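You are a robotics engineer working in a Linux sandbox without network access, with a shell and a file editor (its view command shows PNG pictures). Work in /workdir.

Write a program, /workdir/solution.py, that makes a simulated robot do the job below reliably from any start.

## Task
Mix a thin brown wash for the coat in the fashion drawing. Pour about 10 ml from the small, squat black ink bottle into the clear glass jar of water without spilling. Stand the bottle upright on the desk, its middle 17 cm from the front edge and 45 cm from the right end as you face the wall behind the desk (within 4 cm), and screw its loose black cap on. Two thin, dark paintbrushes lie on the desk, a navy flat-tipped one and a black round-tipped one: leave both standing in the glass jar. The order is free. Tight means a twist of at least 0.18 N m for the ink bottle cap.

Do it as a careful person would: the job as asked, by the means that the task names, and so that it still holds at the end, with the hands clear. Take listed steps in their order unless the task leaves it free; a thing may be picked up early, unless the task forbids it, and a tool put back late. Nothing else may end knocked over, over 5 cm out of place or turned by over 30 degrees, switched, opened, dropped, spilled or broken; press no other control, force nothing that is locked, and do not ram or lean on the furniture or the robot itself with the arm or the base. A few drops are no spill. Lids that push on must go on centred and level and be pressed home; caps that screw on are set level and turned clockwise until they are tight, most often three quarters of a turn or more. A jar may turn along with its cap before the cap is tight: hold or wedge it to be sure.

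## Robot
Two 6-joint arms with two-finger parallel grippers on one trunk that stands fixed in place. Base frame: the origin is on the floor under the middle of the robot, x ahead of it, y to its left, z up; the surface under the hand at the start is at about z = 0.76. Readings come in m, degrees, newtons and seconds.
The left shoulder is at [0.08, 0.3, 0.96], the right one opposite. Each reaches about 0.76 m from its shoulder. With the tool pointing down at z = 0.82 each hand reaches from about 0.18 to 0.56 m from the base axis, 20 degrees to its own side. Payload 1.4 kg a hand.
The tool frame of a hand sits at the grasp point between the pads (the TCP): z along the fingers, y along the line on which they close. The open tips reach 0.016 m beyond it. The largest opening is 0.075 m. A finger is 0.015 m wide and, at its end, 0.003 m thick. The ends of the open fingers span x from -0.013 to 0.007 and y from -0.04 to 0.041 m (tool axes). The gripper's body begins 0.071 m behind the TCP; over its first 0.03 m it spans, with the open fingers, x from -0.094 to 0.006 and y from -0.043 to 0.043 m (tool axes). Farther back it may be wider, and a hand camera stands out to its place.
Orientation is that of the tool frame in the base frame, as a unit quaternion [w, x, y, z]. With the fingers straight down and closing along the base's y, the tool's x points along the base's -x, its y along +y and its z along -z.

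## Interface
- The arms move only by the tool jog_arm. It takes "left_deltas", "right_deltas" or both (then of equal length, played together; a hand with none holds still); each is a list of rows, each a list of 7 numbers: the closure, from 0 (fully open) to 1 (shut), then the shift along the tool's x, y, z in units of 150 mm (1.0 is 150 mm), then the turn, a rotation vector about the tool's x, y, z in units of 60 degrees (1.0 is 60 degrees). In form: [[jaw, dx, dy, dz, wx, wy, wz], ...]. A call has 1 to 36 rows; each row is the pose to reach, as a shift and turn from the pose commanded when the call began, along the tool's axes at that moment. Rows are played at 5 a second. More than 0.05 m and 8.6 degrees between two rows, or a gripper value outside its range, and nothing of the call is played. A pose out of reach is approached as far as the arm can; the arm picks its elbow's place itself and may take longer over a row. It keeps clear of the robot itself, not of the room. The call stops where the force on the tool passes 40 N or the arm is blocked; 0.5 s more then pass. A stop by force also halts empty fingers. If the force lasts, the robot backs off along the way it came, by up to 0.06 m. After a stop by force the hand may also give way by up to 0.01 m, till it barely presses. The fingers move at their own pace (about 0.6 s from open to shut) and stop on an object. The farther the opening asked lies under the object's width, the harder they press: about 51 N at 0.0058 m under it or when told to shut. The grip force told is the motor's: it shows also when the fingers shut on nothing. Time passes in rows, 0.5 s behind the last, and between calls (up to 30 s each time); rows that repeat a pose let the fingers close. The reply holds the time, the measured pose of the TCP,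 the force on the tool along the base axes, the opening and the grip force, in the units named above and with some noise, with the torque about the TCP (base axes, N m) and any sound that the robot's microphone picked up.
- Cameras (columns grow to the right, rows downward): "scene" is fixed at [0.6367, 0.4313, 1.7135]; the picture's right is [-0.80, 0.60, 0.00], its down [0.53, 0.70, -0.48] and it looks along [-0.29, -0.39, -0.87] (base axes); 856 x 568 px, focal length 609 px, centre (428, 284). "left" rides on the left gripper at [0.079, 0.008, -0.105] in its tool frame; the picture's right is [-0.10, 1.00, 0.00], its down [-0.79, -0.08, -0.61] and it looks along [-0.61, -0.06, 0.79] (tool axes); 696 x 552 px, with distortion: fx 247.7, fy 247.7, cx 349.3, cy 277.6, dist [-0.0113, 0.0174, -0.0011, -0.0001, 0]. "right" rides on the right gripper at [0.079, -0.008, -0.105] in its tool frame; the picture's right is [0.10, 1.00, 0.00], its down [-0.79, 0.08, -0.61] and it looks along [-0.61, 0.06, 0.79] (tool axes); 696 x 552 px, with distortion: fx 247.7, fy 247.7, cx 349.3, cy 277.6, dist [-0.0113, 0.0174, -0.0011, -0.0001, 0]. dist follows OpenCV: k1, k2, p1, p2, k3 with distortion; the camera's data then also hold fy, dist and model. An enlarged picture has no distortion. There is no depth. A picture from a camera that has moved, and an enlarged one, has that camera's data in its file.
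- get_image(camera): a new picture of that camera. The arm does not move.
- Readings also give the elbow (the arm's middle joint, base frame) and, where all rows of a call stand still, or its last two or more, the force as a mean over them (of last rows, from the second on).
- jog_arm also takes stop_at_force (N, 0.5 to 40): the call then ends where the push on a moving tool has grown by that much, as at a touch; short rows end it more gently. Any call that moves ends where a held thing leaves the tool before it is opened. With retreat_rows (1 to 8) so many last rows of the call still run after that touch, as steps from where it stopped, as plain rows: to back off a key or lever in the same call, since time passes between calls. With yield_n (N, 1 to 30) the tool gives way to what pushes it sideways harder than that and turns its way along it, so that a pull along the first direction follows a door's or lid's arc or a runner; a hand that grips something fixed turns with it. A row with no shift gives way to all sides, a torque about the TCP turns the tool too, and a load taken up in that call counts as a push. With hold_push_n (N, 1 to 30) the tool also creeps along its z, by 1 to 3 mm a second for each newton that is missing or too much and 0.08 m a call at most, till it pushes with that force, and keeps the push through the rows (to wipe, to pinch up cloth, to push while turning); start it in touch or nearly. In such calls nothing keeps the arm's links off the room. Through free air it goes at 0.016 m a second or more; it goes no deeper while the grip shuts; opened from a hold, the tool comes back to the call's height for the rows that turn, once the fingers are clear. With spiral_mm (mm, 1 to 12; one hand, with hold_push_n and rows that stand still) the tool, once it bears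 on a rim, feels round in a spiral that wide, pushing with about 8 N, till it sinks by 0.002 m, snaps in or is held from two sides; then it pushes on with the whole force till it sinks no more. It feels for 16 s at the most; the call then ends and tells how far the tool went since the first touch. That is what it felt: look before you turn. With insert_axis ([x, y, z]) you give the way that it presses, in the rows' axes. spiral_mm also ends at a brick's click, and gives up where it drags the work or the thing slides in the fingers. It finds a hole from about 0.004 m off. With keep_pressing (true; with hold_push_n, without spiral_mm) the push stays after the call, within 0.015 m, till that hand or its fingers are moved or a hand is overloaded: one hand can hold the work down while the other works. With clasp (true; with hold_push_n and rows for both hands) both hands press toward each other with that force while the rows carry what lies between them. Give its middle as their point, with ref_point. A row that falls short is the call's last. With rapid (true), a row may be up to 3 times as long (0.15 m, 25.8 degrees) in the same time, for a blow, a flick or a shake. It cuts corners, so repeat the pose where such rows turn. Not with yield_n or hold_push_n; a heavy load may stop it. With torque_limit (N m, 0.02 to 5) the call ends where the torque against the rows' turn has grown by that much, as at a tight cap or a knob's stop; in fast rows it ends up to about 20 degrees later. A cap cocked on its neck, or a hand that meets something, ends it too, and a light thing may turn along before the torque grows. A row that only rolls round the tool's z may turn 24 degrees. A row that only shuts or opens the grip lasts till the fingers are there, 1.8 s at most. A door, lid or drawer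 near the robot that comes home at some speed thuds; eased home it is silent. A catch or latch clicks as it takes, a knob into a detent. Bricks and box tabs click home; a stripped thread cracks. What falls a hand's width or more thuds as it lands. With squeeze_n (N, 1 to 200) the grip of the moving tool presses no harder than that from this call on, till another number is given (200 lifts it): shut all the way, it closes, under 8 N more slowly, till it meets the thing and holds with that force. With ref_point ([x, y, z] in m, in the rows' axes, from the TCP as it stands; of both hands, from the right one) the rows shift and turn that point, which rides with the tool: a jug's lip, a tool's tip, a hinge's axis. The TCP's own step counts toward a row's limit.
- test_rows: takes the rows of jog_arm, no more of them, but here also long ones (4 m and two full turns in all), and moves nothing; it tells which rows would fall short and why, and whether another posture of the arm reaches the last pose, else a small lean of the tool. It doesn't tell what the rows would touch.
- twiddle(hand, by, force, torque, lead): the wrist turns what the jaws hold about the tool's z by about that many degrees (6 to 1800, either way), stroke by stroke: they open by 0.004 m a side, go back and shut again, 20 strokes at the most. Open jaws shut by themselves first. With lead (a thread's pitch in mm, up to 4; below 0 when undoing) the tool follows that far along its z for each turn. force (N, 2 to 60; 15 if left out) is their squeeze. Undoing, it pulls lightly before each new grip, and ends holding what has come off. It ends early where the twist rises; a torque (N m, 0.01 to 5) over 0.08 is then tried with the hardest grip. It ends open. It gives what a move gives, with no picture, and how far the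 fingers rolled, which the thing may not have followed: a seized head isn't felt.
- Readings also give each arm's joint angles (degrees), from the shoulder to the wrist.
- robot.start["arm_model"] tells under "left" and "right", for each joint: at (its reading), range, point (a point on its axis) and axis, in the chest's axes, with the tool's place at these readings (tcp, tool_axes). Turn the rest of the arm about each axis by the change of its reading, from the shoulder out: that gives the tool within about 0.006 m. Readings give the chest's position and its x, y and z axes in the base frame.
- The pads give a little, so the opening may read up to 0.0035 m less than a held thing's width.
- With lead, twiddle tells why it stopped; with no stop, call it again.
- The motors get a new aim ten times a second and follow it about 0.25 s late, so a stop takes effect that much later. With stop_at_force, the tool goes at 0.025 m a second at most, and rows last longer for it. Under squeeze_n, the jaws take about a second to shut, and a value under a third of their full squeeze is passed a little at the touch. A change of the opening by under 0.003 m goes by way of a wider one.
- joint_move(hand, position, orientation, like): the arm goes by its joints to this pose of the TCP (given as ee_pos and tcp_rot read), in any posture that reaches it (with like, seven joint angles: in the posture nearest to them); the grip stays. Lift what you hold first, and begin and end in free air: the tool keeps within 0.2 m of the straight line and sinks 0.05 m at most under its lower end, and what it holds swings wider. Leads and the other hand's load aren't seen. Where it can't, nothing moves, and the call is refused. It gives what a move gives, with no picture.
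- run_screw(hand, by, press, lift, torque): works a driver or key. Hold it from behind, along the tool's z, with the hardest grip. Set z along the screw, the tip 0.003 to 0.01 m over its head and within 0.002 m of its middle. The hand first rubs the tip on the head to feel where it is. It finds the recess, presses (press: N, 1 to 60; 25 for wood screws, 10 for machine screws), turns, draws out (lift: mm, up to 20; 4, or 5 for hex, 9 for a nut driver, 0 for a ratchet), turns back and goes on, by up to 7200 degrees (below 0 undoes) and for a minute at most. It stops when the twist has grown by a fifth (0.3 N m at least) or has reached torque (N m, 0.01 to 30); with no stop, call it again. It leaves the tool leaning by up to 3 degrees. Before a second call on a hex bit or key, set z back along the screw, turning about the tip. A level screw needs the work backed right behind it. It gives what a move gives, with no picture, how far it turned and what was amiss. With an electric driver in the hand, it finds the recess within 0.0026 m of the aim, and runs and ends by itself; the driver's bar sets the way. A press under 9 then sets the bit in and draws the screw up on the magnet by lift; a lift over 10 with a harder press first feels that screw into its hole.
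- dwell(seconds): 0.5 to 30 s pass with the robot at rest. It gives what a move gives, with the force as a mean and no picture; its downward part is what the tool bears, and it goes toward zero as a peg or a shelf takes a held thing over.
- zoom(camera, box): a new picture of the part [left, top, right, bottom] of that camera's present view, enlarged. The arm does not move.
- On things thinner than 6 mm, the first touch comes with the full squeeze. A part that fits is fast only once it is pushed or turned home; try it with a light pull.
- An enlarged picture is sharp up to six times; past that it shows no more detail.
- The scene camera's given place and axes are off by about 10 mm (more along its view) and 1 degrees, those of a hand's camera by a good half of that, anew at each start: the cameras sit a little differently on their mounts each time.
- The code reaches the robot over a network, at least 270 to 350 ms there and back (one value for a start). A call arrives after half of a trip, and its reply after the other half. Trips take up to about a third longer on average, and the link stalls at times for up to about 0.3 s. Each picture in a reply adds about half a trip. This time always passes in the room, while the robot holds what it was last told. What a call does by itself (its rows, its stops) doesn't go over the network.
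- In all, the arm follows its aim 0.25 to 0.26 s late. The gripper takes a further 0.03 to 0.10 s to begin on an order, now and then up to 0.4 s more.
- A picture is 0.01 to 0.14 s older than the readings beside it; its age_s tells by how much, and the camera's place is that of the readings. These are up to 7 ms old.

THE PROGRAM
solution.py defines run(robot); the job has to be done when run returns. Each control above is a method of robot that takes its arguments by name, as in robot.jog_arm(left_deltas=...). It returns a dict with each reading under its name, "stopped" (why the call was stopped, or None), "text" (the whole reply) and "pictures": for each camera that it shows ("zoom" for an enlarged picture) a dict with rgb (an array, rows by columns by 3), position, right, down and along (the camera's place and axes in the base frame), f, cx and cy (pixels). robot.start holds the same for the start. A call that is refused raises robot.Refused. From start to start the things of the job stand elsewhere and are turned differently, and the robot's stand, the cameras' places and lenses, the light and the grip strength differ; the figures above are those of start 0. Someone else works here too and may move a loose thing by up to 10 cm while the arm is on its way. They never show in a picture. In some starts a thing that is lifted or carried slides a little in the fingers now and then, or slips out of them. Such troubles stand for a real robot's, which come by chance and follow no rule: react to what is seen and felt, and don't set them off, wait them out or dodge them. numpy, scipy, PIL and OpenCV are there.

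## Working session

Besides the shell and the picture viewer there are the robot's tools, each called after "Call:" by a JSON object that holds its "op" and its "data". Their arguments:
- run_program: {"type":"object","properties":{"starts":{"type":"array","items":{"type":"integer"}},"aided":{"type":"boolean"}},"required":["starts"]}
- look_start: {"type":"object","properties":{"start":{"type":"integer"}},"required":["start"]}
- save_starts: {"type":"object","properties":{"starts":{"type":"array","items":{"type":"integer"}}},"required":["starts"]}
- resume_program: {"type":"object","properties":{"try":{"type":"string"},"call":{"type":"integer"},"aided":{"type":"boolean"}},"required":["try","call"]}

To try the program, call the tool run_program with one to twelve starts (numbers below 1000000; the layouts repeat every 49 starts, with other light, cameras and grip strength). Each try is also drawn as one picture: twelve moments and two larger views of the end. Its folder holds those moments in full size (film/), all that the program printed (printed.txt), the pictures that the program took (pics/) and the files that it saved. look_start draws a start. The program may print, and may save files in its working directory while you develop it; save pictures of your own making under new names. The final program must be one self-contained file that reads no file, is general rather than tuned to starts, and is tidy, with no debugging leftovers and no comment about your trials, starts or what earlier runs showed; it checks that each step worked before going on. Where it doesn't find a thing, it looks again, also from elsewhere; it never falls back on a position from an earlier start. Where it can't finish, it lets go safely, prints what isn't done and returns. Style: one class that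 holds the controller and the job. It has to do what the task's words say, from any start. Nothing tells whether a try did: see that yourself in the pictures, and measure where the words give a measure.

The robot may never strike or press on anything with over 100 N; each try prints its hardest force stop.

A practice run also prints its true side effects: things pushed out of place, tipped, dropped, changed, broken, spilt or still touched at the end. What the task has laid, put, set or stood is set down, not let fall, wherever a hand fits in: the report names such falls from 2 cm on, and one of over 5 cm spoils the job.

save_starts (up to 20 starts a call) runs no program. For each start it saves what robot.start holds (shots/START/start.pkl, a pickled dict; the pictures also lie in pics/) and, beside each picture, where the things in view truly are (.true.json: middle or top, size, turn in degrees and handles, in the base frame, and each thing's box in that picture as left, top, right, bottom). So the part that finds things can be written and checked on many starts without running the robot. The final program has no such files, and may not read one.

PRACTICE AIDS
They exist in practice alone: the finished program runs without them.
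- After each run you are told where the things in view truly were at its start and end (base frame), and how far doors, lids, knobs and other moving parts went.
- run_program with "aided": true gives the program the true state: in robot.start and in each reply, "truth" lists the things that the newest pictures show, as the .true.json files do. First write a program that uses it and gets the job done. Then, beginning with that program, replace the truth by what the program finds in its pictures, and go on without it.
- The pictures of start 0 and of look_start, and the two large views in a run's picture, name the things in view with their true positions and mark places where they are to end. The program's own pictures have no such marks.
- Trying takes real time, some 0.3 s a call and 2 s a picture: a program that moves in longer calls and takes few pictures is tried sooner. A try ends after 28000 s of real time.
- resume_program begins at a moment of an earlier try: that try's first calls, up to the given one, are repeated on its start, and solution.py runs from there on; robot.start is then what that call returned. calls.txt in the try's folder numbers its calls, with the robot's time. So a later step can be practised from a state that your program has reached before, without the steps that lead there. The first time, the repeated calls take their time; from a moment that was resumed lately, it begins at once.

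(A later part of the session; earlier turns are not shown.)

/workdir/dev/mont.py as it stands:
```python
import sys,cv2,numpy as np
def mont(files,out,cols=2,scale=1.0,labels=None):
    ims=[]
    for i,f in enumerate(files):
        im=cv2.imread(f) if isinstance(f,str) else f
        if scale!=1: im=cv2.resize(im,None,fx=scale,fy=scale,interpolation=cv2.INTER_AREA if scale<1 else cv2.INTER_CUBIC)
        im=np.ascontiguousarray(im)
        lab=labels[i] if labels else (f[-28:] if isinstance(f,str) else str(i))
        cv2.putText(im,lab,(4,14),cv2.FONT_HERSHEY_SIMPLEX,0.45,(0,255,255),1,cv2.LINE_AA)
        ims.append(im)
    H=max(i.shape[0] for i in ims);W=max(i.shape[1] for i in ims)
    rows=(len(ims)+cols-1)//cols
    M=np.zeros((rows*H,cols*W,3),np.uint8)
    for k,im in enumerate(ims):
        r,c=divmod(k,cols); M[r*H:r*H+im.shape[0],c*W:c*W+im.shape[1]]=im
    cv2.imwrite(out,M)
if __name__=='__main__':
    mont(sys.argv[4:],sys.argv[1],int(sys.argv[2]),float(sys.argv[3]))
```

```bash
cd /workdir; cat src/70_handle.py
```

```text
    # ------------------------------------------------------------ keeping track of the things

    def note(self, name, T):
        """Records where a thing stands or lies; None takes it off the desk."""
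        self.where.pop(name, None)
        self.posts.pop(name, None)
        if T is not None:
            self.where[name] = T
            if name in POSTS:
                self.posts[name] = (T[:3, 3], *POSTS[name])
        for brush, stand in self.standing.items() if name == 'jar' and T is not None else ():
            for k, point in enumerate(apply(T @ stand, np.linspace(0.12, BRUSHES[brush][3], 5)[:, None] * EZ)):
                self.posts[brush, k] = (point, 0.007, point[2])

    def place(self, name):
        """Where a thing is; the desk is searched again if that is not known."""
        if name not in self.where:
            self.look_around()
        if name not in self.where:
            raise RuntimeError(f'the {name} is not to be seen')
        return self.where[name][:3, 3]

    def shape(self, name):
        if name in BRUSHES:
            return rod(*BRUSHES[name][1:3])
        return CAP if name == 'cap' else CAPPED if 'cap on' in self.done else BOTTLE

    def take_stock(self, views):
        """Finds the things that the job still needs, and maps the clutter around them."""
        self.where.clear()
        water = find_jar(views, search_plan(self.desk, 0.002), self.level)
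        if water is not None:
            self.level = self.level or water[2]
            self.note('jar', pose(p=on_desk(water)))
        hiding = [(self.place('jar'), JAR_RADIUS + 0.003, self.level + 0.003)] if 'jar' in self.where else []
        bottle = find_bottle(views, search_plan(self.desk, 0.002), self.shape('bottle'), hiding)
        if bottle is not None:
            self.note('bottle', pose(p=bottle))
            hiding.append(self.posts['bottle'])
        if 'cap on' not in self.done:
            self.note('cap', find_cap(views, search_plan(self.desk, 0.001), hiding))
        lying_about = [name for name in BRUSHES if f'{name} in the jar' not in self.done]
        for name, T in find_brushes(views, search_plan(self.desk, 0.001, depth=0.44), lying_about, hiding).items():
            self.note(name, T)
        bare, known = from_above(views, self.plan, 0.004, ('desk',), hiding)
        x, y = (self.plan.points @ axis - self.desk[:3, 3] @ axis for axis in self.desk[:3, :2].T)
        clutter = ndimage.binary_opening((bare < 0.5) & known)
        for centre, radius, _ in self.posts.values():
            clutter &= np.linalg.norm(self.plan.points - centre, axis=-1) > 1.2 * radius
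        self.gaps = ndimage.distance_transform_edt(~clutter & (x > 0) & (y > 0)).astype(np.float32) * self.plan.step
        self.floor = LOW_FLOOR

    def look_around(self):
        """Searches the desk with all three cameras."""
        self.park_both('right')
        self.floor = HIGH_FLOOR
        views = self.scene_tiles()
        for hand in SIDE:
            views += self.tour(hand, 5)
            self.park(hand)
        self.take_stock(views)

    def observe(self, hand, point, taken, facing=EZ):
        """A free hand's picture of a point, from another side than those taken and about facing the plane with a
        given normal; None if the hand gets no view of it."""
        n = 20000
        R = leaning(self.random.uniform(-180, 180, n), self.random.uniform(-20, 80, n))
        sight = unit(np.c_[self.random.normal(0, 0.8, (n, 2)), -np.ones(n)])
        far = 0.2 + 0.4 * self.random.random(n) ** 2
        poses = pose(R, point - far[:, None] * sight - R @ self.mount(hand)[:3, 3])
        seen = apply(inv(poses @ self.mount(hand)), point)
        centred = (np.abs(seen[:, 0]) < 0.7 * seen[:, 2]) & (np.abs(seen[:, 1] / seen[:, 2] + 0.45) < 0.25)
        poses, sight, far = poses[centred], sight[centred], far[centred]
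        centres, radii = self.balls(OTHER[hand], self.joints(OTHER[hand]), loaded=False)
        free = (np.linalg.norm(np.cross(centres - point, sight[:, None]), axis=-1) - radii).min(1)
        score = self.ease(hand, poses[:, None], least=0.03) + 2 * np.minimum(free / 0.06, 1)
        score += 4 * np.minimum(np.abs(sight @ facing), 0.8) - 8 * np.maximum(far, 0.28)
        for view in taken:
            score += 3 * np.minimum(np.linalg.norm(sight - unit(point - view.T[:3, 3]), axis=1), 0.6)
        if score.max() < -50:
            return None
        self.travel(hand, poses[np.argmax(score)])
        self.call('dwell', seconds=0.5)
        return self.look(hand)

    def pictures(self, helper, points, facing=EZ):
        """Ever more enlarged pictures that show points: the scene camera's, then a free hand's."""
        middle, taken, views = points.mean(0), [], []
        for camera in ('scene', helper, helper):
            if camera == 'scene' or self.observe(helper, middle, taken, facing):
                view = self.zoom(camera, around(middle, 0.14), 140)
                self.park(helper)
                taken += filter(None, [view])
                if view is not None and shown(view, points).mean() > 0.7:
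                    views.append(view)
                    yield views

    def surface(self):
        return on_desk(self.place('jar'), self.level - DESK)

    def jar_pictures(self, helper):
        return self.pictures(helper, self.surface() + WATER_RADIUS * rot(EZ, HEADINGS)[..., 0])

    def jar_in_place(self, helper):
        """Looks whether the jar still stands where it did; if it has been moved, its new place is noted."""
        before, views = self.surface(), []
        for views in self.jar_pictures(helper):
            water = find_jar(views, search_plan(self.desk, 0.002, before), self.level, [before])
            if water is not None and np.linalg.norm((water - before)[:2]) < 0.006:
                return True
            if water is not None and len(views) > 1:
                self.note('jar', pose(p=on_desk(water)))
                return False
        if views:
            raise RuntimeError('the jar is not where it was')
        return True

    def close_up(self, hand, name, T, spread, reach=0.006):
        """A thing's pose as a hand's camera shows it enlarged; None if it is not about there."""
        balls = COVERS[name]
        corners = np.concatenate([around(apply(T, along * EZ), radius + 0.015) for along, radius in balls])
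        view = self.zoom(hand, corners, 116)
        if view is None:
            return None
        T, support = fit_shape([view], T, self.shape(name), spread, reach, least=0.25)
        return T if support > 0.35 else None

    def recheck(self, hand, name):
        """Measures a thing on the desk anew from close by."""
        before = self.where[name]
        T = self.close_up(hand, name, before, (3, 0, 0, 0, 4, 1) if name in BRUSHES else (0, 0, 0, 5, 5, 1.5))
        if T is None or np.linalg.norm((T - before)[:3, 3]) > 0.012:
            raise RuntimeError(f'the {name} is not where it was')
        self.note(name, T)

    # ------------------------------------------------------------ choosing poses

    def ease(self, hand, poses, opening=None, ignore=(), least=0.002, **options):
        """How comfortably an arm takes every pose of each row, up to 2; far below zero where it cannot."""
        q = self.solve(hand, poses)
        joints = joint_room(q).min(1)
        room, good = np.full(len(q), -1.0), joints > 2
        if good.any():
            each = self.room(hand, q[good].reshape(-1, 6), opening, ignore, **options)
            room[good] = each.reshape(good.sum(), -1).min(1)
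        return np.where(room > least, np.minimum(joints / 15, 1) + np.minimum(room / (least + 0.023), 1), -99)

    def gap(self, points, ignore=()):
        """The free room on the desk around points."""
        gap = sample(self.gaps, cells(self.plan, points))
        for name, (centre, radius, _) in self.posts.items():
            if name not in ignore:
                gap = np.minimum(gap, np.linalg.norm((points - centre)[..., :2], axis=-1) - radius)
        return gap

    def grasps(self, name, leans, rolls=(0,)):
        """Tool poses for taking a thing off the desk, from all sides; for a brush also rolled about it."""
        place, T = self.place(name), self.where[name]
        if name in BRUSHES:
            back, lean, roll, along = grid((0, 180), leans, rolls, np.linspace(0.05, BRUSHES[name][2] - 0.014, 7))
            R = rot(T[:3, 2], roll) @ leaning(heading_of(T[:3, 2]) + back, lean)
            return pinches(on_desk(apply(T, along[:, None] * EZ), 0.002), R)
        R = leaning(*grid(np.arange(-180, 180, 5), leans))
        return pinches(on_desk(place, 0.003), R) if name == 'cap' else pose(R, on_desk(place, 0.018) - R @ PAD)

    def best_grasp(self, hand, name, poses):
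        """The score of the best grasp, and that grasp; fingers that would come down on clutter count against it."""
        opening = WIDTHS[name] + CLEARANCE
        points = apply(poses, finger_points(opening))
        low = points[..., 2] < DESK + 0.011
        crowded = (low * np.clip(1 - self.gap(points, [name]) / 0.003, 0, 1)).sum(1) / np.maximum(low.sum(1), 1)
        score = self.ease(hand, np.stack([poses, hover(poses)], 1), opening, ('desk', 'other', name))
        score -= 6 * np.abs(poses[:, 2, 1]) if name in BRUSHES else 4 * crowded
        elbow = np.nan_to_num(self.solve(hand, poses)[:, 2])
        score -= np.maximum(45 - elbow, 0) / 4               # a straight elbow has no reach to spare
        return score.max(), poses[np.argmax(score)]

    def best_stand(self, hand, held, spots, bonus):
        """The score of the best way to put a thing down, and the tool's pose for it. The bonus rates each spot
        with the thing turned by each of the headings; other free spots are second best, the nearer the better."""
        others = self.free_spots(held.name)
        bonus = np.concatenate([np.broadcast_to(b.reshape(len(b), -1), (len(b), len(HEADINGS))).ravel()
                                for b in (bonus - bonus.max(), -5 - 8 * cdist(others, spots).min(1))])
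        poses = placings(np.r_[spots, others]) @ held.rest @ inv(held.T)
        gap = self.gap(apply(poses @ held.T, COVERS[held.name][:, :1] * EZ), [held.name]) - COVERS[held.name][:, 1]
        rough = np.where(gap.min(1) > 0.002, np.minimum(joint_room(self.solve(hand, poses)) / 15, 1) + bonus, -99)
        rough[joint_room(self.solve(hand, hover(poses))) < 2] = -99
        best = np.argsort(-rough)[:400]
        score = self.ease(hand, np.stack([poses[best], hover(poses[best])], 1), WIDTHS[held.name] + 0.02,
                          ('desk', 'other', held.name), loaded=False)
        score += np.where(rough[best] > -50, bonus[best] + np.minimum(gap[best].min(1) / 0.02, 1), -99)
        return score.max(), poses[best[np.argmax(score)]]

    def free_spots(self, name):
        """Spots on the desk with room for a thing, on a grid through the bottle's goal."""
        local = GOAL + np.stack(grid(np.arange(-5, 12), np.arange(-20, 40), [0]), -1) * 0.02
        spots = apply(self.desk, local)
        reach = cdist(spots[:, :2], [shoulder(hand)[:2] for hand in SIDE]).min(1)
        return spots[(self.gap(spots, [name]) > 0.035) & (reach < 0.6)]

    def sweeps(self, hand, spots):
        """For a hand that turns a cap over each spot: the heading to begin at, and how far it can turn from there."""
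        headings = heading_of(spots - shoulder(hand))[:, None] + np.arange(105, -106, -15)
        poses = pose(leaning(headings, 0 * headings), spots[:, None] + 0.058 * EZ).reshape(-1, 4, 4)
        free = self.ease(hand, np.stack([poses, shifted(poses, 0.09 * EZ)], 1), 0.045, ('bottle', 'cap', 'other'),
                         0.012, loaded=False).reshape(headings.shape) > 0
        runs = free.astype(int)
        for k in range(runs.shape[1] - 2, -1, -1):
            runs[:, k] *= 1 + runs[:, k + 1]
        return headings[np.arange(len(spots)), runs.argmax(1)], 15.0 * (runs.max(1) - 1)

    def working_spots(self, hand, name):
        """Spots where a hand can work on a thing from above, and how good they are."""
        spots = self.free_spots(name)
        reach = np.linalg.norm((spots - shoulder(hand))[:, :2], axis=1)
        spots, reach = spots[reach < 0.5], reach[reach < 0.5]
        bonus = self.sweeps(hand, spots)[1] / 70 - 5 * np.abs(reach - 0.37) if len(spots) else reach
        for other in {'bottle', 'cap'} & set(self.where) - {name}:
            bonus += 10 * np.minimum(np.linalg.norm(spots - self.place(other), axis=1) - 0.16, 0)
        return spots[bonus > 1], bonus[bonus > 1]

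    # ------------------------------------------------------------ taking and leaving

    @staticmethod
    def grasped(name, T, tool, rest=None):
        """The record of a thing in the hand: its pose in the tool frame, and how it would rest at the origin."""
        held = between_pads(inv(tool) @ T)
        if rest is None:
            x = unit(np.cross(tool[:3, 1], T[:3, 2]))
            rest = pose(np.c_[x, np.cross(T[:3, 2], x), T[:3, 2]], T[2, 3] * EZ)
        return SimpleNamespace(name=name, T=held, reached=WIDTHS[name], rest=rest)

    def shut(self, hand, name, width):
        """Shuts the fingers on a thing of a known width."""
        reached = self.grip(hand, 0, SQUEEZES[name], 7)
        if not max(width - 0.005, 0.0008) < reached < width + 0.003:
            self.grip(hand, min(width + 0.012, OPEN))
            raise RuntimeError(f'the {hand} hand has missed the {name}')

    def hold(self, hand, name, T, rest=None):
        """Takes hold of a thing at T; rest is its pose on the desk, if it is not lying there now."""
        self.shut(hand, name, WIDTHS[name])
        self.held[hand] = self.grasped(name, T, self.tcp(hand), rest)
        self.held[hand].reached = self.opening(hand)

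    def holding(self, hand):
        """Whether a hand still has what it took."""
        if self.held[hand] and self.opening(hand) < max(0.4 * self.held[hand].reached, self.held[hand].reached - 0.008):
            self.held[hand] = None
        return self.held[hand] is not None

    def check_hold(self, hand):
        name = self.held[hand].name
        if not self.holding(hand):
            raise RuntimeError(f'the {name} has slipped out of the {hand} hand')

    def measure_held(self, hand):
        """Sees how far the bottle or the cap has slid between the fingers; tells whether it showed."""
        self.check_hold(hand)
        held = self.held[hand]
        if held.name in BRUSHES:
            return False
        T = self.close_up(hand, held.name, self.tcp(hand) @ held.T, (0.3, 0.3, 0, 4, 0.5, 4), 0.008)
        if T is not None:
            held.T = pose(held.T[:3, :3], apply(inv(self.tcp(hand)), T[:3, 3]))
        return T is not None

    def approach(self, hand, name, grasp, opening, wait=None):
        """Brings a hand near a thing on the desk and looks again; gives the grasp as the thing then lies."""
        relative, wait = inv(self.where[name]) @ grasp, hover(grasp) if wait is None else wait
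        self.jaw[hand] = opening
        self.travel(hand, wait)
        self.settle(hand, wait, 0.003)
        self.look(hand)
        self.recheck(hand, name)
        return self.where[name] @ relative

    def close_in(self, hand, name, grasp, opening):
        """Brings the open fingers to either side of a thing on the desk."""
        relative = inv(self.where[name]) @ grasp
        self.shift(hand, shifted(self.approach(hand, name, grasp, opening), 0.004 * EZ), tolerance=0.0012)
        if name not in BRUSHES:
            self.recheck(hand, name)
        self.shift(hand, self.where[name] @ relative, 0.15, tolerance=0.0008, point=TIP * EZ)

    def pick(self, hand, name, grasp):
        """Takes a thing off the desk; gives its pose in the tool frame as it was before the lift."""
        self.park(OTHER[hand])
        self.jar_in_place(OTHER[hand])
        self.close_in(hand, name, grasp, WIDTHS[name] + CLEARANCE)
        if name in BRUSHES:                                  # so thin that the fingers have to touch the desk
            self.bear_down(hand, 2.5)
            self.bear_down(hand, 0)
        self.hold(hand, name, self.where[name])
        self.note(name, None)
        self.measure_held(hand)
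        seat = self.held[hand].T
        self.shift(hand, lifted(self.tcp(hand)), 0.3)
        self.check_hold(hand)
        return seat

    def put(self, hand, spots, bonus):
        """Sets what a hand holds down on the best of the spots, or near them, and draws the hand back."""
        held = self.held[hand]
        score, T = self.best_stand(hand, held, spots, bonus)
        if score < -50:
            raise RuntimeError(f'the {hand} hand finds no place for the {held.name}')
        self.travel(hand, lifted(T), level=held.name == 'bottle', speed=0.7)
        before = held.T
        self.measure_held(hand)
        T = T @ before @ inv(held.T)
        self.shift(hand, shifted(T, 0.005 * EZ), 0.3, tolerance=0.0015)
        self.shift(hand, shifted(T, -0.001 * EZ), 0.1)
        self.bear_down(hand, 4)
        self.bear_down(hand, 0.5)
        self.check_hold(hand)
        rest = self.tcp(hand) @ held.T
        self.let_go(hand)
        self.note(held.name, shifted(pose(rot(EZ, heading_of(rest[:3, 1]) - heading_of(held.rest[:3, 1]))) @ held.rest,
                                     rest[:3, 3] * (1, 1, 0)))
        self.shift(hand, hover(self.tcp(hand)))
        self.recheck(hand, held.name)

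    def carry(self, name, spots, bonus):
        """Brings a thing to the best of the spots that a hand can take it to, or nearer to them."""
        if not len(spots):
            raise RuntimeError(f'there is no free place for the {name}')
        plans = [(-99, None, None)]
        for hand, lean in product(SIDE, (0, 15, 30, 42, 49, 54)):
            score, grasp = self.best_grasp(hand, name, self.grasps(name, [lean], (0, -5, 5)))
            if score > -9:
                score += self.best_stand(hand, self.grasped(name, self.where[name], grasp), spots, bonus)[0]
                plans.append((score - lean / 100, hand, grasp))
        score, hand, grasp = max(plans, key=lambda plan: plan[0])
        if score < -50:
            raise RuntimeError(f'the {name} cannot be brought to its place')
        self.pick(hand, name, grasp)
        self.put(hand, spots, bonus)

    def bear_down(self, hand, force):
        """Changes the force with which a hand presses down; it eases off where it has got to."""
        aim = self.aim[hand] if force > self.press[hand] else self.joints(hand)
        self.send(hand, [aim] * (3 + int(abs(force - self.press[hand]) / 4)), press=force)

    def let_go(self, hand):
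        self.grip(hand, WIDTHS[self.held[hand].name] + 0.02, rows=4)
        self.held[hand] = None
        if self.press[hand]:
            self.bear_down(hand, 0)

    def shift(self, hand, T, speed=0.4, **options):
        stopped = self.slide(hand, T, speed, **options)
        if stopped:
            raise RuntimeError(f'the {hand} hand was stopped: {stopped}')
```

```bash
cd /workdir; cat src/10_head.py src/50_control.py
```

```text
"""Mix an ink wash: pour the ink, cap the bottle and stand it at its place, stand two brushes in the jar.

The arms' readings are off by degrees, so the job begins with a survey: the hand cameras are located against
the grain of the desk as the scene camera sees it, which calibrates all cameras and both arms in one frame.
Lengths are in metres, angles in degrees, poses are 4 x 4 matrices in the base frame.
"""
from itertools import islice, product
from types import SimpleNamespace

import cv2
import numpy as np
from scipy import ndimage
from scipy.optimize import least_squares
from scipy.spatial.distance import cdist
from scipy.spatial.transform import Rotation

EX, EY, EZ = np.eye(3)
DESK = 0.76

# The robot.
SIDE = {'left': 1, 'right': -1}
OTHER = {'left': 'right', 'right': 'left'}
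LINKS = (((0.02, 0, 0), EY), ((0, 0, 0.264), EY), ((-0.06, 0, 0.245), EY), ((0, 0, 0.074), EX), ((0, 0, 0.1663), EZ))
JOINT_AXES = (2, 1, 1, 1, 0, 2)
TCP_OFFSET = 0.044
LIMITS = np.array([[-120, 120], [-88, 118], [20, 175], [-88, 88], [-88, 88], [-118, 118]], float)
FRICTION = np.array([0.15, 0.6, 0.43, 0.32, 0.28, 0.3])      # how far a joint rests short of its aim
STIFFNESS = np.radians([80, 80, 80, 10, 10, 10])             # N m per degree
SAG = np.array([0, 0.07, 0.05, 0.5, 0.3, 0])                 # unread bending per N m of gravity
PLAY = np.array([0, 0.05, 0.0, 0.12, 0.04, 0])               # unread play that gravity takes up
MASSES = ((1, (0, 0, 0.13), 1.2), (2, (-0.05, 0, 0.125), 0.8), (3, (0, 0, 0.05), 0.4), (4, (0, 0, 0.03), 0.35),
          (5, (0, 0, -0.09), 0.6))
OPEN = 0.075
TIP, PAD = 0.016, np.array([-0.002, 0, 0.007])                # the fingers' end, and the middle of their pads
FINGER_TIPS = np.array([[0.006, -0.039, 0.0155], [0.006, 0.039, 0.0155]])
# Usual errors of an arm: joint zeros, turn and shift of its camera, turn and shift of its foot (degrees, mm).
ERROR_MEAN = np.r_[0, -0.1, -0.2, np.zeros(10), -0.9, 0, 0, 0, -2.5]
ERROR_SPREAD = np.r_[0.35, 0.35, 0.55, 2.8, 2, 2, 0.5, 0.5, 0.5, 5, 5, 9, 0.2, 0.3, 0.2, 12, 2, 3]
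SLACK = 0.14                                                 # unread play of the first joint
CHEST = ((-0.12, -0.42, 0.81), (0.135, 0.42, 0.91))
TRUNK_BALLS = np.array([(x, y, 0.86, 0.055) for x in (-0.08, 0, 0.095) for y in np.linspace(-0.39, 0.39, 14)]
                       + [(0, 0, z, 0.035) for z in np.linspace(0.9, 1.4, 18)])
GUARD = ((-0.11, -0.431, 0.7), (0.157, 0.431, 0.854))        # the robot stops an arm that it reads near this box

# The room: boxes in the desk's frame that the arms keep out of (lamps, tall things at the back, wall, trolley).
KEEP_OUT = (((0.24, 0.32, 1.215), (2, 0.53, 3)), ((0.42, 0.1, 1.215), (2, 0.53, 3)), ((0.24, 1.5, 1.1), (2, 3, 3)),
            ((0.52, -2, 0), (2, 3, DESK + 0.11)), ((0.39, -2, 0), (2, 0.35, DESK + 0.07)), ((0.64, -2, 0), (2, 3, 3)),
            ((0.1, -2, 0), (2, -0.03, DESK + 0.12)))

# The things. Turned shapes are (radius, height) from the bottom up; the bottle's is its black part above the label.
BOTTLE = np.array([(0, 24), (22.7, 24), (22.7, 27), (21.5, 30), (18.5, 33.5), (14, 36.3), (10.5, 37.5), (10.5, 48),
                   (0, 48)]) / 1000
CAPPED = np.r_[BOTTLE[:6], np.array([(13.3, 36.6), (13.3, 49.3), (12.6, 50), (0, 50)]) / 1000]
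CAP = np.array([(0, 0), (12.6, 0), (13.3, 0.7), (13.3, 12), (0, 12)]) / 1000
JAR_RADIUS, JAR_HEIGHT, JAR_MOUTH, JAR_FLOOR, WATER_RADIUS = 0.04, 0.108, 0.031, 0.007, 0.0375
SURFACE = np.array([(0, -0.0001), (WATER_RADIUS, -0.0001), (WATER_RADIUS, 0), (0, 0)])
# From the tip of the bristles: where the ferrule begins, where the dark handle begins and ends, the whole length.
BRUSHES = {'black brush': (0.012, 0.043, 0.16, 0.16), 'navy brush': (0.01, 0.045, 0.192, 0.201)}
BRUSH_RADIUS = 0.0023
BOTTLE_WIDTH, BOTTLE_HEIGHT, CAPPED_HEIGHT, LIP = 0.0454, 0.048, 0.05, np.array([-0.0095, 0, 0.048])
CAP_WIDTH, CAP_HEIGHT, BITE = 0.0266, 0.012, 0.0105          # the fingers reach so far down the cap's side
POSTS = {'jar': (0.042, DESK + 0.11), 'bottle': (0.024, DESK + 0.051), 'cap': (0.014, DESK + 0.012)}
WIDTHS = {'bottle': BOTTLE_WIDTH, 'cap': CAP_WIDTH, **{name: 2 * BRUSH_RADIUS for name in BRUSHES}}
SQUEEZES = {'bottle': 55, 'cap': 45, **dict.fromkeys(BRUSHES, 35)}
WEIGHTS = {'bottle': 0.9}
CLEARANCE = 0.017                                            # the fingers open by so much more than a thing's width
# Balls (place along the thing's axis, radius) that cover a thing in the hand.
COVERS = {'bottle': np.array([(0.022, 0.032)]), 'cap': np.array([(0.006, 0.015)]),
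          **{name: np.c_[np.linspace(0, sizes[3], 15), np.full(15, 0.004)] for name, sizes in BRUSHES.items()}}
HIGH_FLOOR, LOW_FLOOR = DESK + 0.13, DESK + 0.008    # how low the arms go before and after the things are known

# The job.
GOAL = np.array([0.17, 0.45, DESK])                  # the bottle's place in the desk's frame
POUR_TILT = 90.5                                     # at which about 10 ml have left the bottle
THROW = 0.005                                        # the lip stays so far short of the jar's middle
TIGHT = 0.35                                         # N m, with a margin for the wrist's friction
THREAD = 400                                         # more than the cap turns from the neck to its seat
DRAG = 0.08                                          # how far a cap out of reach is drawn at a time
STROKE = 14                                          # how far the cap can be turned either way beside a second hand
HEADINGS = np.arange(-180, 180, 15.0)
PATIENCE = 2800                                      # seconds after which nothing is tried anew


class InkWash:
    """The controller and the job."""

    def __init__(self, robot):
        self.robot = robot
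        self.now = robot.start
        self.errors = {hand: ERROR_MEAN.copy() for hand in SIDE}
        self.aim = {hand: self.joints(hand) for hand in SIDE}
        self.press = {hand: 0.0 for hand in SIDE}
        self.command = dict(self.aim)                        # the aim and the lead for the press together
        self.adrift = {hand: True for hand in SIDE}          # whether the command is only guessed
        self.slack = {hand: 0.0 for hand in SIDE}
        self.jaw = {hand: OPEN for hand in SIDE}
        self.held = {hand: None for hand in SIDE}            # a thing's name and its pose in the tool frame
        self.random = np.random.default_rng(0)
        self.lenses = robot.start['pictures']
        self.scene = make_view(self.lenses['scene']).T
        self.plan = make_plan((0.1, -0.66), (0.88, 0.66), 0.001)
        self.reference = None
        self.fixes = []                                      # where hand cameras were located against the desk
        self.tips = {}
        self.desk = None
        self.posts = {}                                      # upright obstacles: centre, radius, top
        self.floor = HIGH_FLOOR
        self.where = {}                                      # the poses of the things on the desk
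        self.level = None                                    # the height of the water's surface
        self.standing = {}                                   # the poses of the brushes in the jar, from its foot
        self.gaps = None                                     # the distance to clutter, on the grid
        self.done = set()
        self.pours = 0
        self.turned = 0                                      # how far the cap has been screwed on
        self.troubled = False

    # ------------------------------------------------------------ where the arms are

    def call(self, name, **arguments):
        reply = getattr(self.robot, name)(**arguments)
        if 'left_ee_pos' in reply:
            self.now = reply
        return reply

    def joints(self, hand):
        """The joint readings, sharpened with the finer reading of the TCP."""
        j, s = self.now[hand + '_joint angles'], SIDE[hand]
        q = np.array([-s * j[0], j[1], j[3], j[4], -s * (j[5] - 90), -s * j[6]])
        p = forward(hand, q + np.r_[np.zeros((1, 6)), 0.01 * np.eye(6)])[:, :3, 3]
        J = (p[1:] - p[0]).T / 0.01
        return q + J.T @ np.linalg.solve(J @ J.T + 0.003 ** 2 * np.eye(3), self.now[hand + '_ee_pos'] - p[0])

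    def opening(self, hand):
        return self.now[hand + '_opening']

    @staticmethod
    def foot(hand, errors):
        return pose(p=errors[15:] / 1000) @ pivot(turned(errors[12:15]), shoulder(hand))

    def true_chain(self, hand, q, errors=None, slack=None):
        errors = self.errors[hand] if errors is None else errors
        slack = self.slack[hand] if slack is None else slack
        q = q + errors[:6] + sag(hand, q) + np.multiply.outer(slack, np.eye(6)[0])
        foot = self.foot(hand, errors)
        return [foot @ frame for frame in chain(hand, q)]

    def tcp(self, hand):
        return self.true_chain(hand, self.joints(hand))[-1]

    def mount(self, hand, errors=None):
        errors = self.errors[hand] if errors is None else errors
        return camera_mount(hand) @ pose(turned(errors[6:9]), errors[9:12] / 1000)

    def camera(self, hand):
        return self.tcp(hand) @ self.mount(hand)

    def solve(self, hand, T):
        """The joint readings at which the TCP truly is at T."""
        q = inverse(hand, inv(self.foot(hand, self.errors[hand])) @ T)
        return q - self.errors[hand][:6] - sag(hand, q) - self.slack[hand] * np.eye(6)[0]

    # ------------------------------------------------------------ free room

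    def load(self, hand, loaded=True):
        """What a hand carries, as balls in the tool frame."""
        if not (loaded and self.held[hand]):
            return np.zeros((0, 4))
        balls = COVERS[self.held[hand].name]
        return np.c_[apply(self.held[hand].T, balls[:, :1] * EZ), balls[:, 1]]

    def balls(self, hand, q, opening=None, loaded=True):
        """Centres and radii of balls that cover a hand's load, the hand and its arm."""
        own = hand_balls(hand, self.opening(hand) if opening is None else opening)
        return cover(self.true_chain(hand, q), np.r_[self.load(hand, loaded), own])

    def room(self, hand, q, opening=None, ignore=(), loaded=True, other=None):
        """The least distance from an arm to anything, for each set of joint angles. The 'other' arm and posts
        may be ignored by name, the 'desk' as far as fingers and load are concerned, and 'fingers' among themselves."""
        q, opening = np.atleast_2d(q), self.opening(hand) if opening is None else opening
        result = np.full(len(q), -1.0)
        other = self.joints(OTHER[hand]) if other is None else other
        others, other_radii = self.balls(OTHER[hand], other, None, loaded)
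        for chunk in np.array_split(np.nonzero(joint_room(q) > 0)[0], 1 + len(q) // 400):
            if not len(chunk):
                continue
            p, radius = self.balls(hand, q[chunk], opening, loaded)
            d = trunk_distance(p)
            near = np.nonzero((d - radius).min(1) < 0.1)[0]
            frames = chain(hand, q[chunk])
            elbow = frames[2][:, None, :3, 3] - shoulder(hand)
            own = slice(-len(ARM_BALLS))
            out = p[:, own] - shoulder(hand)
            share = np.clip((out * elbow).sum(-1) / (elbow * elbow).sum(-1), -0.3, 1)[..., None]
            d[:, own] = np.minimum(d[:, own], np.linalg.norm(out - share * elbow, axis=-1) - 0.065)
            high = ('desk' in ignore) * (len(self.load(hand, loaded)) + len(finger_points(0)))
            d[:, high:] = np.minimum(d[:, high:], p[:, high:, 2] - self.floor)
            if self.desk is not None:
                local = apply(inv(self.desk), p)
                for box in KEEP_OUT:
                    d = np.minimum(d, box_distance(local, *box))
            for name, post in self.posts.items():
                if name not in ignore:
                    d = np.minimum(d, post_distance(p, *post))
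            d = (d - radius).min(-1)
            d[near] = np.minimum(d[near], guard_distance(hand, q[chunk[near]], opening))
            d = np.minimum(d, (inv(frames[0]) @ frames[3])[:, 0, 3] - 0.04)      # the wrist stays ahead of the shoulder
            if 'other' not in ignore:
                sizes = radius[:, None] + other_radii
                sizes[sizes == 0] -= 'fingers' in ignore
                for k in np.nonzero(box_distance(p, others.min(0), others.max(0)).min(-1) < 0.13)[0]:
                    d[k] = min(d[k], (cdist(p[k], others) - sizes).min() - 0.005)
            result[chunk] = d
        return result

    @staticmethod
    def joint_line(a, b):
        return np.linspace(a, b, 2 + int(np.abs(b - a).max() / 1.5))

    def line(self, hand, A, B):
        steps = max(np.linalg.norm(B[:3, 3] - A[:3, 3]) / 0.005, np.linalg.norm(turn_of(B[:3, :3] @ A[:3, :3].T)) / 2)
        return self.solve(hand, between(A, B, 1 + int(steps)))

    def level_line(self, hand, a, b):
        """A straight line between two sets of joint angles, turning about the vertical the way the joints would."""
        poses = self.true_chain(hand, self.joint_line(a, b))[-1]
        swing = wrap(np.diff(heading_of(poses[:, :3, 1]))).sum()
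        middle = pose(rot(EZ, swing / 2) @ poses[0, :3, :3], poses[[0, -1], :3, 3].mean(0))
        return np.r_[self.line(hand, poses[0], middle), self.line(hand, middle, poses[-1])]

    def leeway(self, hand, path):
        """The least room along a path, apart from its ends, near which it may come as close as they are."""
        if joint_room(path).min() <= 0 or np.abs(np.diff(path, axis=0)).max() > 12:
            return -1.0
        room = self.room(hand, path)
        run = np.r_[0, np.cumsum(np.linalg.norm(np.diff(forward(hand, path)[:, :3, 3], axis=0), axis=1))]
        need = np.minimum(room[0] + 0.15 * run, room[-1] + 0.15 * (run[-1] - run)) - 0.002
        return room[room < need].min(initial=1.0)

    def posture_between(self, a, b):
        return a + (b - a) * self.random.uniform(0, 1, 6) + self.random.normal(0, (15, 12, 12, 20, 15, 25))

    def detours(self, hand, begin, goal):
        """Stops on the way through a narrow place, found by growing a tree of free moves from either end."""
        trees = [[[begin]], [[goal]]]
        for _ in range(1500):
            aim, reached = self.posture_between(begin, goal), []
            for tree in trees:
                stops = min(tree, key=lambda stops: np.abs(stops[-1] - aim).sum())
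                line = self.joint_line(stops[-1], aim)
                room = self.room(hand, line)
                count = np.argmin(np.r_[room >= min(room[0], 0.006), False])
                if count > 3:
                    tree.append(stops + [line[count - 1]])
                    if count == len(line):
                        reached.append(tree[-1])
            if len(reached) == 2:
                yield reached[0][1:] + reached[1][-2:0:-1]

    def route(self, hand, goal, level=False):
        """A free path to the goal's joint angles: low with a load, else above the jar's height if it can be.
        A level one turns the load only about the vertical."""
        begin = self.joints(hand)
        A, B = self.true_chain(hand, begin)[-1], self.true_chain(hand, goal)[-1]

        def join(stops):
            return np.concatenate([self.level_line(hand, a, b) if level else self.joint_line(a, b)
                                   for a, b in zip(stops, stops[1:])])

        def raised(T, q, height, inward):
            to_foot = unit((shoulder(hand) - T[:3, 3]) * (1, 1, 0))
            for more in (0, 0.03, 0.06):
                up = self.solve(hand, shifted(T, max(height - T[2, 3], 0) * EZ + (inward + more) * to_foot))
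                if joint_room(up) > 1:
                    return up
            return q

        def options():
            low = self.held[hand] or np.linalg.norm(B[:2, 3] - A[:2, 3]) < 0.08
            for height in DESK + np.array([0, 7, 10, 13, 17, 21, 25] if low else [17, 21, 25, 13, 9, 0]) / 100:
                for inward in (0, 0.04):
                    yield [raised(A, begin, height, inward), raised(B, goal, height, inward)]
            for _ in range(400 if level else 60):
                height, inward = DESK + self.random.uniform(0.03, 0.24, 2), self.random.uniform(0, 0.08, 2)
                first, last = raised(A, begin, height[0], inward[0]), raised(B, goal, height[1], inward[1])
                if level:
                    halfway = self.true_chain(hand, (first + last) / 2)[-1]
                    R = rot(EZ, heading_of(halfway[:3, 1]) - heading_of(A[:3, 1])) @ A[:3, :3]
                    middle = self.solve(hand, pose(R, halfway[:3, 3] + self.random.normal(0, (0.08, 0.08, 0.03))))
                else:
                    middle = self.posture_between(first, last)
                if joint_room(middle) > 0:
                    yield [first, middle, last]
            if not level:
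                yield from self.detours(hand, begin, goal)

        margin, best = 0.012 if self.held[hand] else 0.025, None
        most = np.clip(self.room(hand, [begin, goal]).min() - 0.002, 0, 0.004)
        for k, stops in enumerate(options()):
            path = join([begin, *stops, goal])
            leeway = self.leeway(hand, path)
            if leeway > most:
                most, best = leeway, path
            if best is not None and most >= margin * min(1, 30 / (k + 16)):
                break
        return best

    # ------------------------------------------------------------ moving

    def send(self, hand, aims, jaws=None, press=None, **options):
        """Plays joint angles as rows. The soft joints are led on by what a load, or pressing down, bends them."""
        if self.adrift[hand]:
            self.anchor(hand)
        aims = np.array(aims)
        jaws = np.full(len(aims), self.jaw[hand]) if jaws is None else jaws
        forces = np.linspace(self.press[hand], self.press[hand] if press is None else press, len(aims) + 1)[1:]
        weight = WEIGHTS.get(self.held[hand].name, 0) if self.held[hand] else 0
        commands = aims + (forces[:, None] - weight) * bending(hand, aims)
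        steps = inv(forward(hand, self.command[hand])) @ forward(hand, commands)
        rows = np.c_[1 - np.clip(jaws, 0, OPEN) / OPEN, steps[:, :3, 3] / 0.15, turn_of(steps[:, :3, :3]) / 60]
        before = self.joints(hand)
        reply = self.call('jog_arm', **{hand + '_deltas': rows.tolist()}, **options)
        self.jaw[hand], self.press[hand] = jaws[-1], forces[-1]
        self.aim[hand], self.command[hand] = aims[-1], commands[-1]
        for step in np.diff(np.r_[before[0], aims[2:-4, 0], self.joints(hand)[0]]):
            self.slack[hand] = float(np.clip(self.slack[hand] - step, -SLACK, SLACK))
        self.adrift[hand] = bool(reply['stopped']) or np.abs(self.lead(hand)).max() > 4 + forces[-1] / 3
        if self.adrift[hand]:
            self.aim[hand] = self.joints(hand)
        return reply

    def lead(self, hand):
        """How far the joints' aim is ahead of them."""
        return self.aim[hand] - self.joints(hand)

    def anchor(self, hand):
        """Makes the commanded pose known again, by commanding the present one outright."""
        q = self.joints(hand)
        T = forward(hand, q)
        x, y, z, w = Rotation.from_matrix(T[:3, :3]).as_quat()
        try:
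            self.call('joint_move', hand=hand, position=T[:3, 3].tolist(), orientation=[w, x, y, z])
        except self.robot.Refused:
            pass
        self.aim[hand], self.command[hand], self.press[hand], self.adrift[hand] = q, q, 0.0, False

    def follow(self, hand, path, speed=1.0, **options):
        """Runs along a path of joint angles, easing in and out and leading each joint by its friction."""
        if self.adrift[hand]:
            self.anchor(hand)
        T = forward(hand, path)
        run = np.maximum(np.linalg.norm(np.diff(T[:, :3, 3], axis=0), axis=1) / 0.032,
                         np.linalg.norm(turn_of(T[1:, :3, :3] @ inv(T[:-1])[:, :3, :3]), axis=1) / 6.5)
        run = np.r_[0, np.cumsum(np.maximum(run, np.abs(np.diff(path, axis=0)).max(1) / 8) + 1e-6)] / speed
        count = int(np.ceil(run[-1])) + 2
        pace = np.minimum(np.minimum(np.arange(1, count + 1), np.arange(count, 0, -1)) / 2.0, 1)
        marks = np.cumsum(pace) / pace.sum() * run[-1]
        stops = np.stack([np.interp(marks, run, path[:, j]) for j in range(6)], -1)
        lead, last, aims = self.lead(hand), path[0].copy(), []
        for q in stops:
            moved = np.abs(q - last) > 0.08
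            way = np.sign(q - last)
            kept = np.clip(lead * way, 0.5 * FRICTION, 1.3 * FRICTION)
            lead = np.where(moved, way * np.where(lead * way > 0, kept, 0.75 * FRICTION), lead)
            last = np.where(moved, q, last)
            aims.append(np.clip(q + lead, LIMITS[:, 0] - 3, LIMITS[:, 1]))
        for part in np.array_split(np.array(aims), 1 + (len(aims) - 1) // 36):
            reply = self.send(hand, part, **options)
            if self.adrift[hand]:
                return reply['stopped'] or 'it fell short'
        return None

    def settle(self, hand, T, tolerance=0.0008, point=np.zeros(3)):
        """Creeps against the joints' friction till a point of the tool is where the pose T has it."""
        for _ in range(7):
            q = self.joints(hand)
            true = self.true_chain(hand, q + np.r_[np.zeros((1, 6)), 0.01 * np.eye(6)])[-1]
            miss = apply(T, point) - apply(true[0], point)
            twist = turn_of(T[:3, :3] @ true[0, :3, :3].T)
            if np.linalg.norm(miss) < tolerance and np.linalg.norm(twist) < 1000 * tolerance:
                break
            J = np.c_[(apply(true[1:], point) - apply(true[0], point)) * 1000,
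                      turn_of(true[1:, :3, :3] @ true[0, :3, :3].T) * 0.7].T / 0.01
            lead = self.lead(hand)
            cost = np.full(6, 0.3)
            for _ in range(3):
                step = np.linalg.solve(J.T @ J + np.diag(cost), J.T @ np.r_[miss * 1000, twist * 0.7])
                cost = np.where(step * lead < 0, np.maximum(cost, 2.5), cost)
            way = np.sign(step)
            lead = np.where(np.abs(step) > 0.04, way * np.maximum(lead * way + 0.03, 0.7 * FRICTION) + step, lead)
            lead = np.clip(lead, -1.5 - 2 * FRICTION, 1.5 + 2 * FRICTION)
            if self.send(hand, [np.clip(q + lead, LIMITS[:, 0] - 3, LIMITS[:, 1])])['stopped']:
                break
        return np.linalg.norm(apply(T, point) - apply(self.tcp(hand), point))

    def travel(self, hand, goal, level=False, speed=1.0):
        """Goes through free room to joint angles or to a pose."""
        goal = self.solve(hand, goal) if np.ndim(goal) == 2 else goal
        path = self.route(hand, goal, level) if joint_room(goal) > 0 else None
        if path is None:
            raise RuntimeError(f'the {hand} hand finds no free way')
        stopped = self.follow(hand, path, speed)
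        if stopped:
            raise RuntimeError(f'the {hand} hand was stopped: {stopped}')

    def slide(self, hand, T, speed=0.4, tolerance=None, point=np.zeros(3), **options):
        """Goes straight to a pose nearby; tells why it was stopped, if it was."""
        path = self.line(hand, self.tcp(hand), T)
        if np.isnan(path).any():
            goal = self.solve(hand, T)
            if np.isnan(goal).any():
                raise RuntimeError(f'the {hand} hand cannot reach that far')
            path = self.joint_line(self.joints(hand), goal)
        stopped = self.follow(hand, np.clip(path, LIMITS[:, 0] - 3, LIMITS[:, 1]), speed, **options)
        if tolerance and not stopped:
            self.settle(hand, T, tolerance, point)
        return stopped

    def grip(self, hand, opening, force=200, rows=3):
        """Opens or shuts the fingers where they are; gives the opening reached."""
        self.send(hand, [self.aim[hand]] * rows, np.full(rows, opening), squeeze_n=force)
        return self.opening(hand)
```

```bash
cd /workdir; R=runs/034_start166; ls $R/pics | grep png | sed -n 38,60p; python dev/mont.py view/a.png 3 0.75 $R/film/05_178s.png $R/film/06_224s.png $R/film/07_285s.png $R/pics/111_zoom.png $R/pics/115_zoom.png $R/pics/124_zoom.png $R/pics/127_zoom.png $R/pics/128_zoom.png $R/film/11_757s.png
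```

```text
132_zoom.png
137_left.png
138_zoom.png
152_zoom.png
153_zoom.png
156_left.png
157_zoom.png
162_zoom.png
167_zoom.png
171_zoom.png
173_zoom.png
186_zoom.png
187_right.png
188_zoom.png
191_zoom.png
208_right.png
209_zoom.png
211_zoom.png
222_zoom.png
225_zoom.png
228_left.png
229_zoom.png
232_right.png
```

View /workdir/view/a.png

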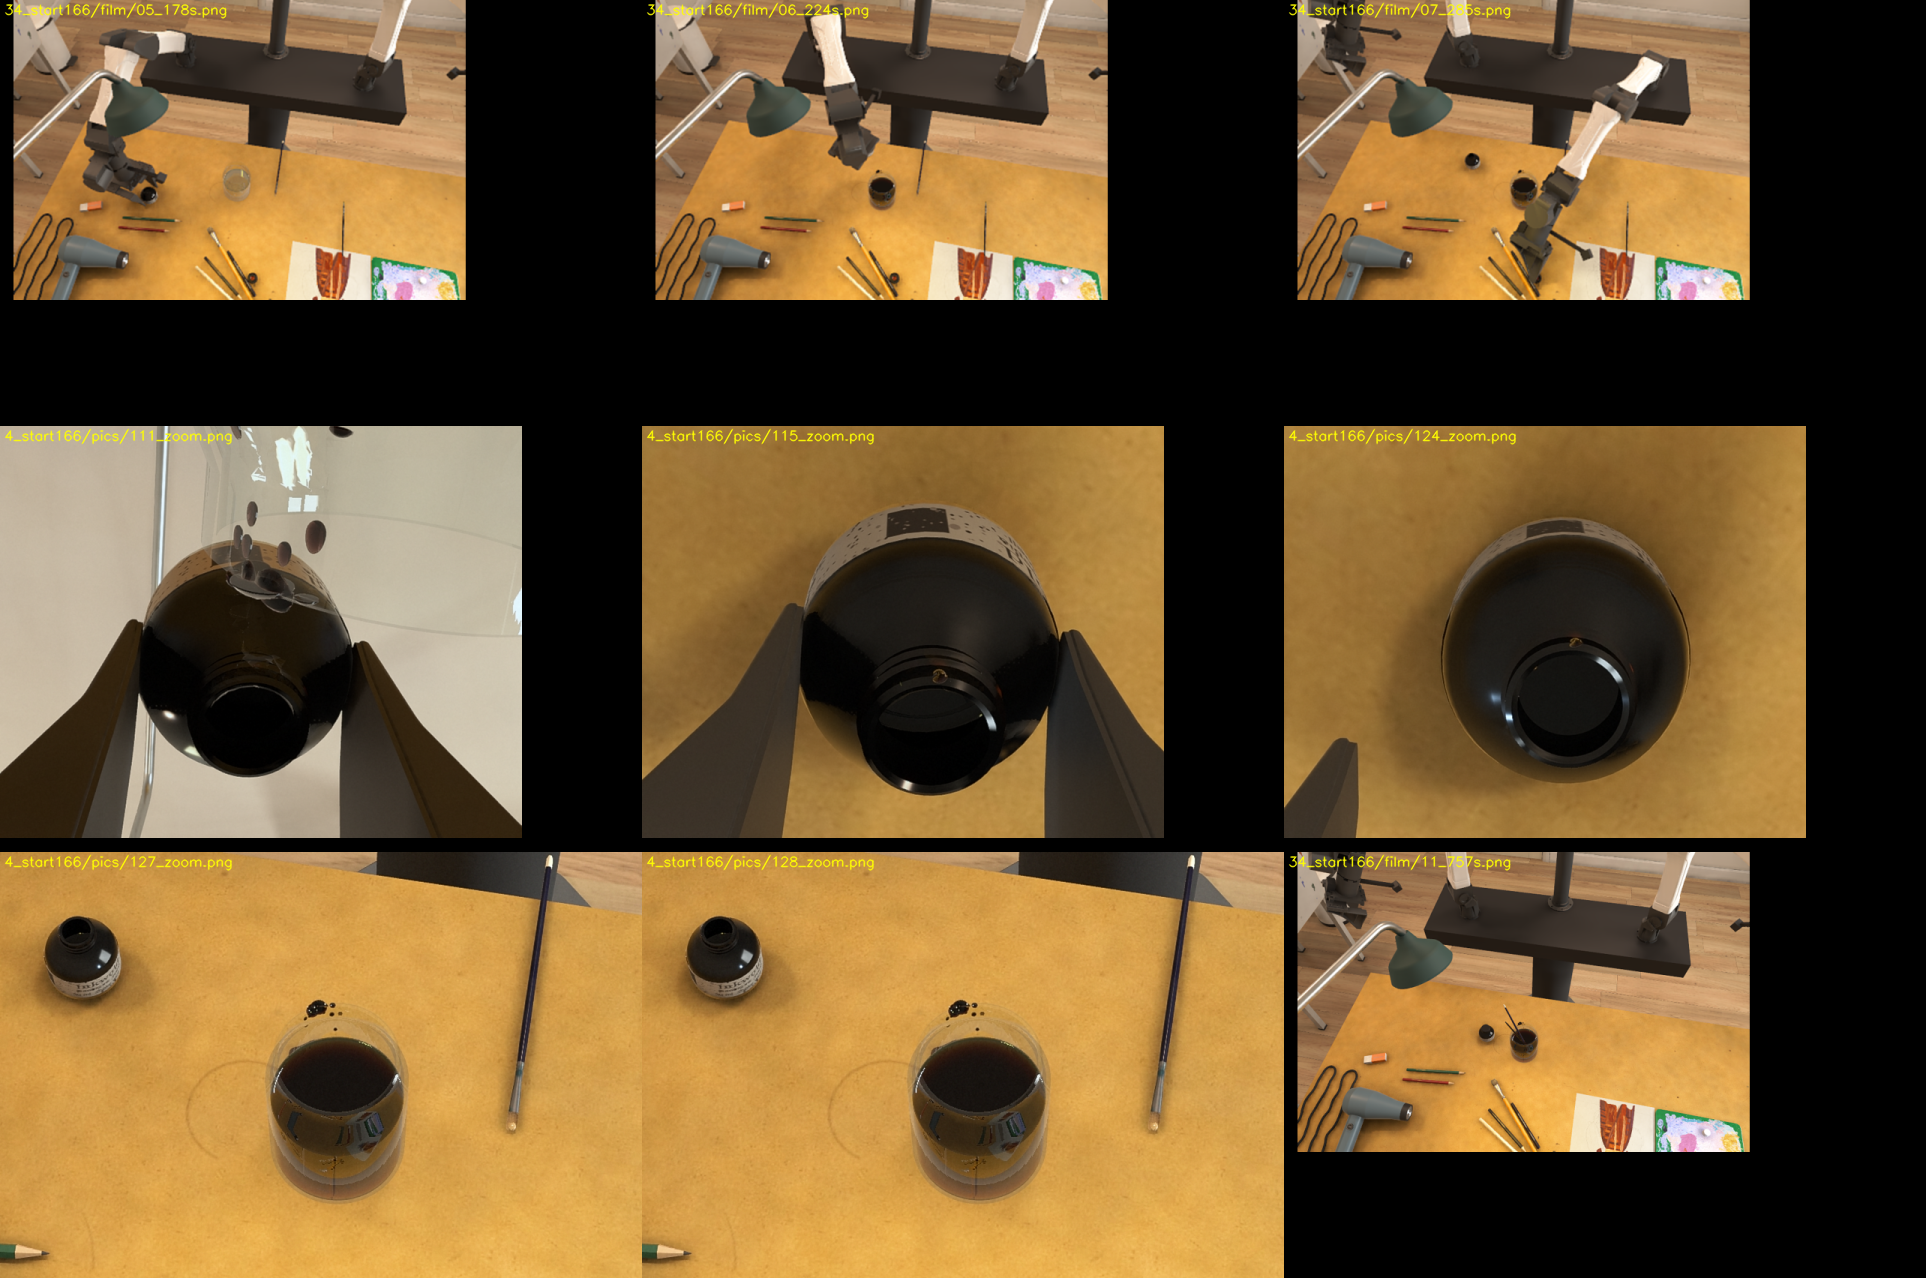

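```bash
cd /workdir; R=runs/034_start166; python dev/mont.py view/a.png 3 0.8 $R/pics/080_zoom.png $R/pics/097_zoom.png $R/pics/100_zoom.png $R/pics/103_zoom.png $R/pics/111_zoom.png $R/pics/127_zoom.png; cat $R/pics/100_zoom.json | head -50; grep -n "" $R/calls.txt | sed -n 60,80p
```

```text
{"position": [0.949, 0.0492, 1.7284], "right": [-0.207, 0.9783, 0.0], "down": [0.8172, 0.1729, -0.5498], "along": [-0.5379, -0.1138, -0.8353], "f": 2335.3, "cx": 447.2, "cy": 66.2, "age_s": 0.048}60:60 137.3 s jog_arm
61:61 167.6 s zoom
62:62 172.7 s jog_arm
63:63 173.8 s jog_arm
64:64 174.1 s get_image
65:65 175.2 s zoom
66:66 177.7 s jog_arm
67:67 178.1 s zoom
68:68 179.7 s jog_arm
69:69 180.7 s jog_arm
70:70 181.8 s jog_arm
71:71 182.8 s jog_arm
72:72 183.8 s jog_arm
73:73 184.9 s jog_arm
74:74 187.4 s jog_arm
75:75 187.7 s zoom
76:76 190.1 s jog_arm
77:77 196.3 s jog_arm
78:78 196.6 s zoom
79:79 201.3 s jog_arm
80:80 201.6 s zoom
```

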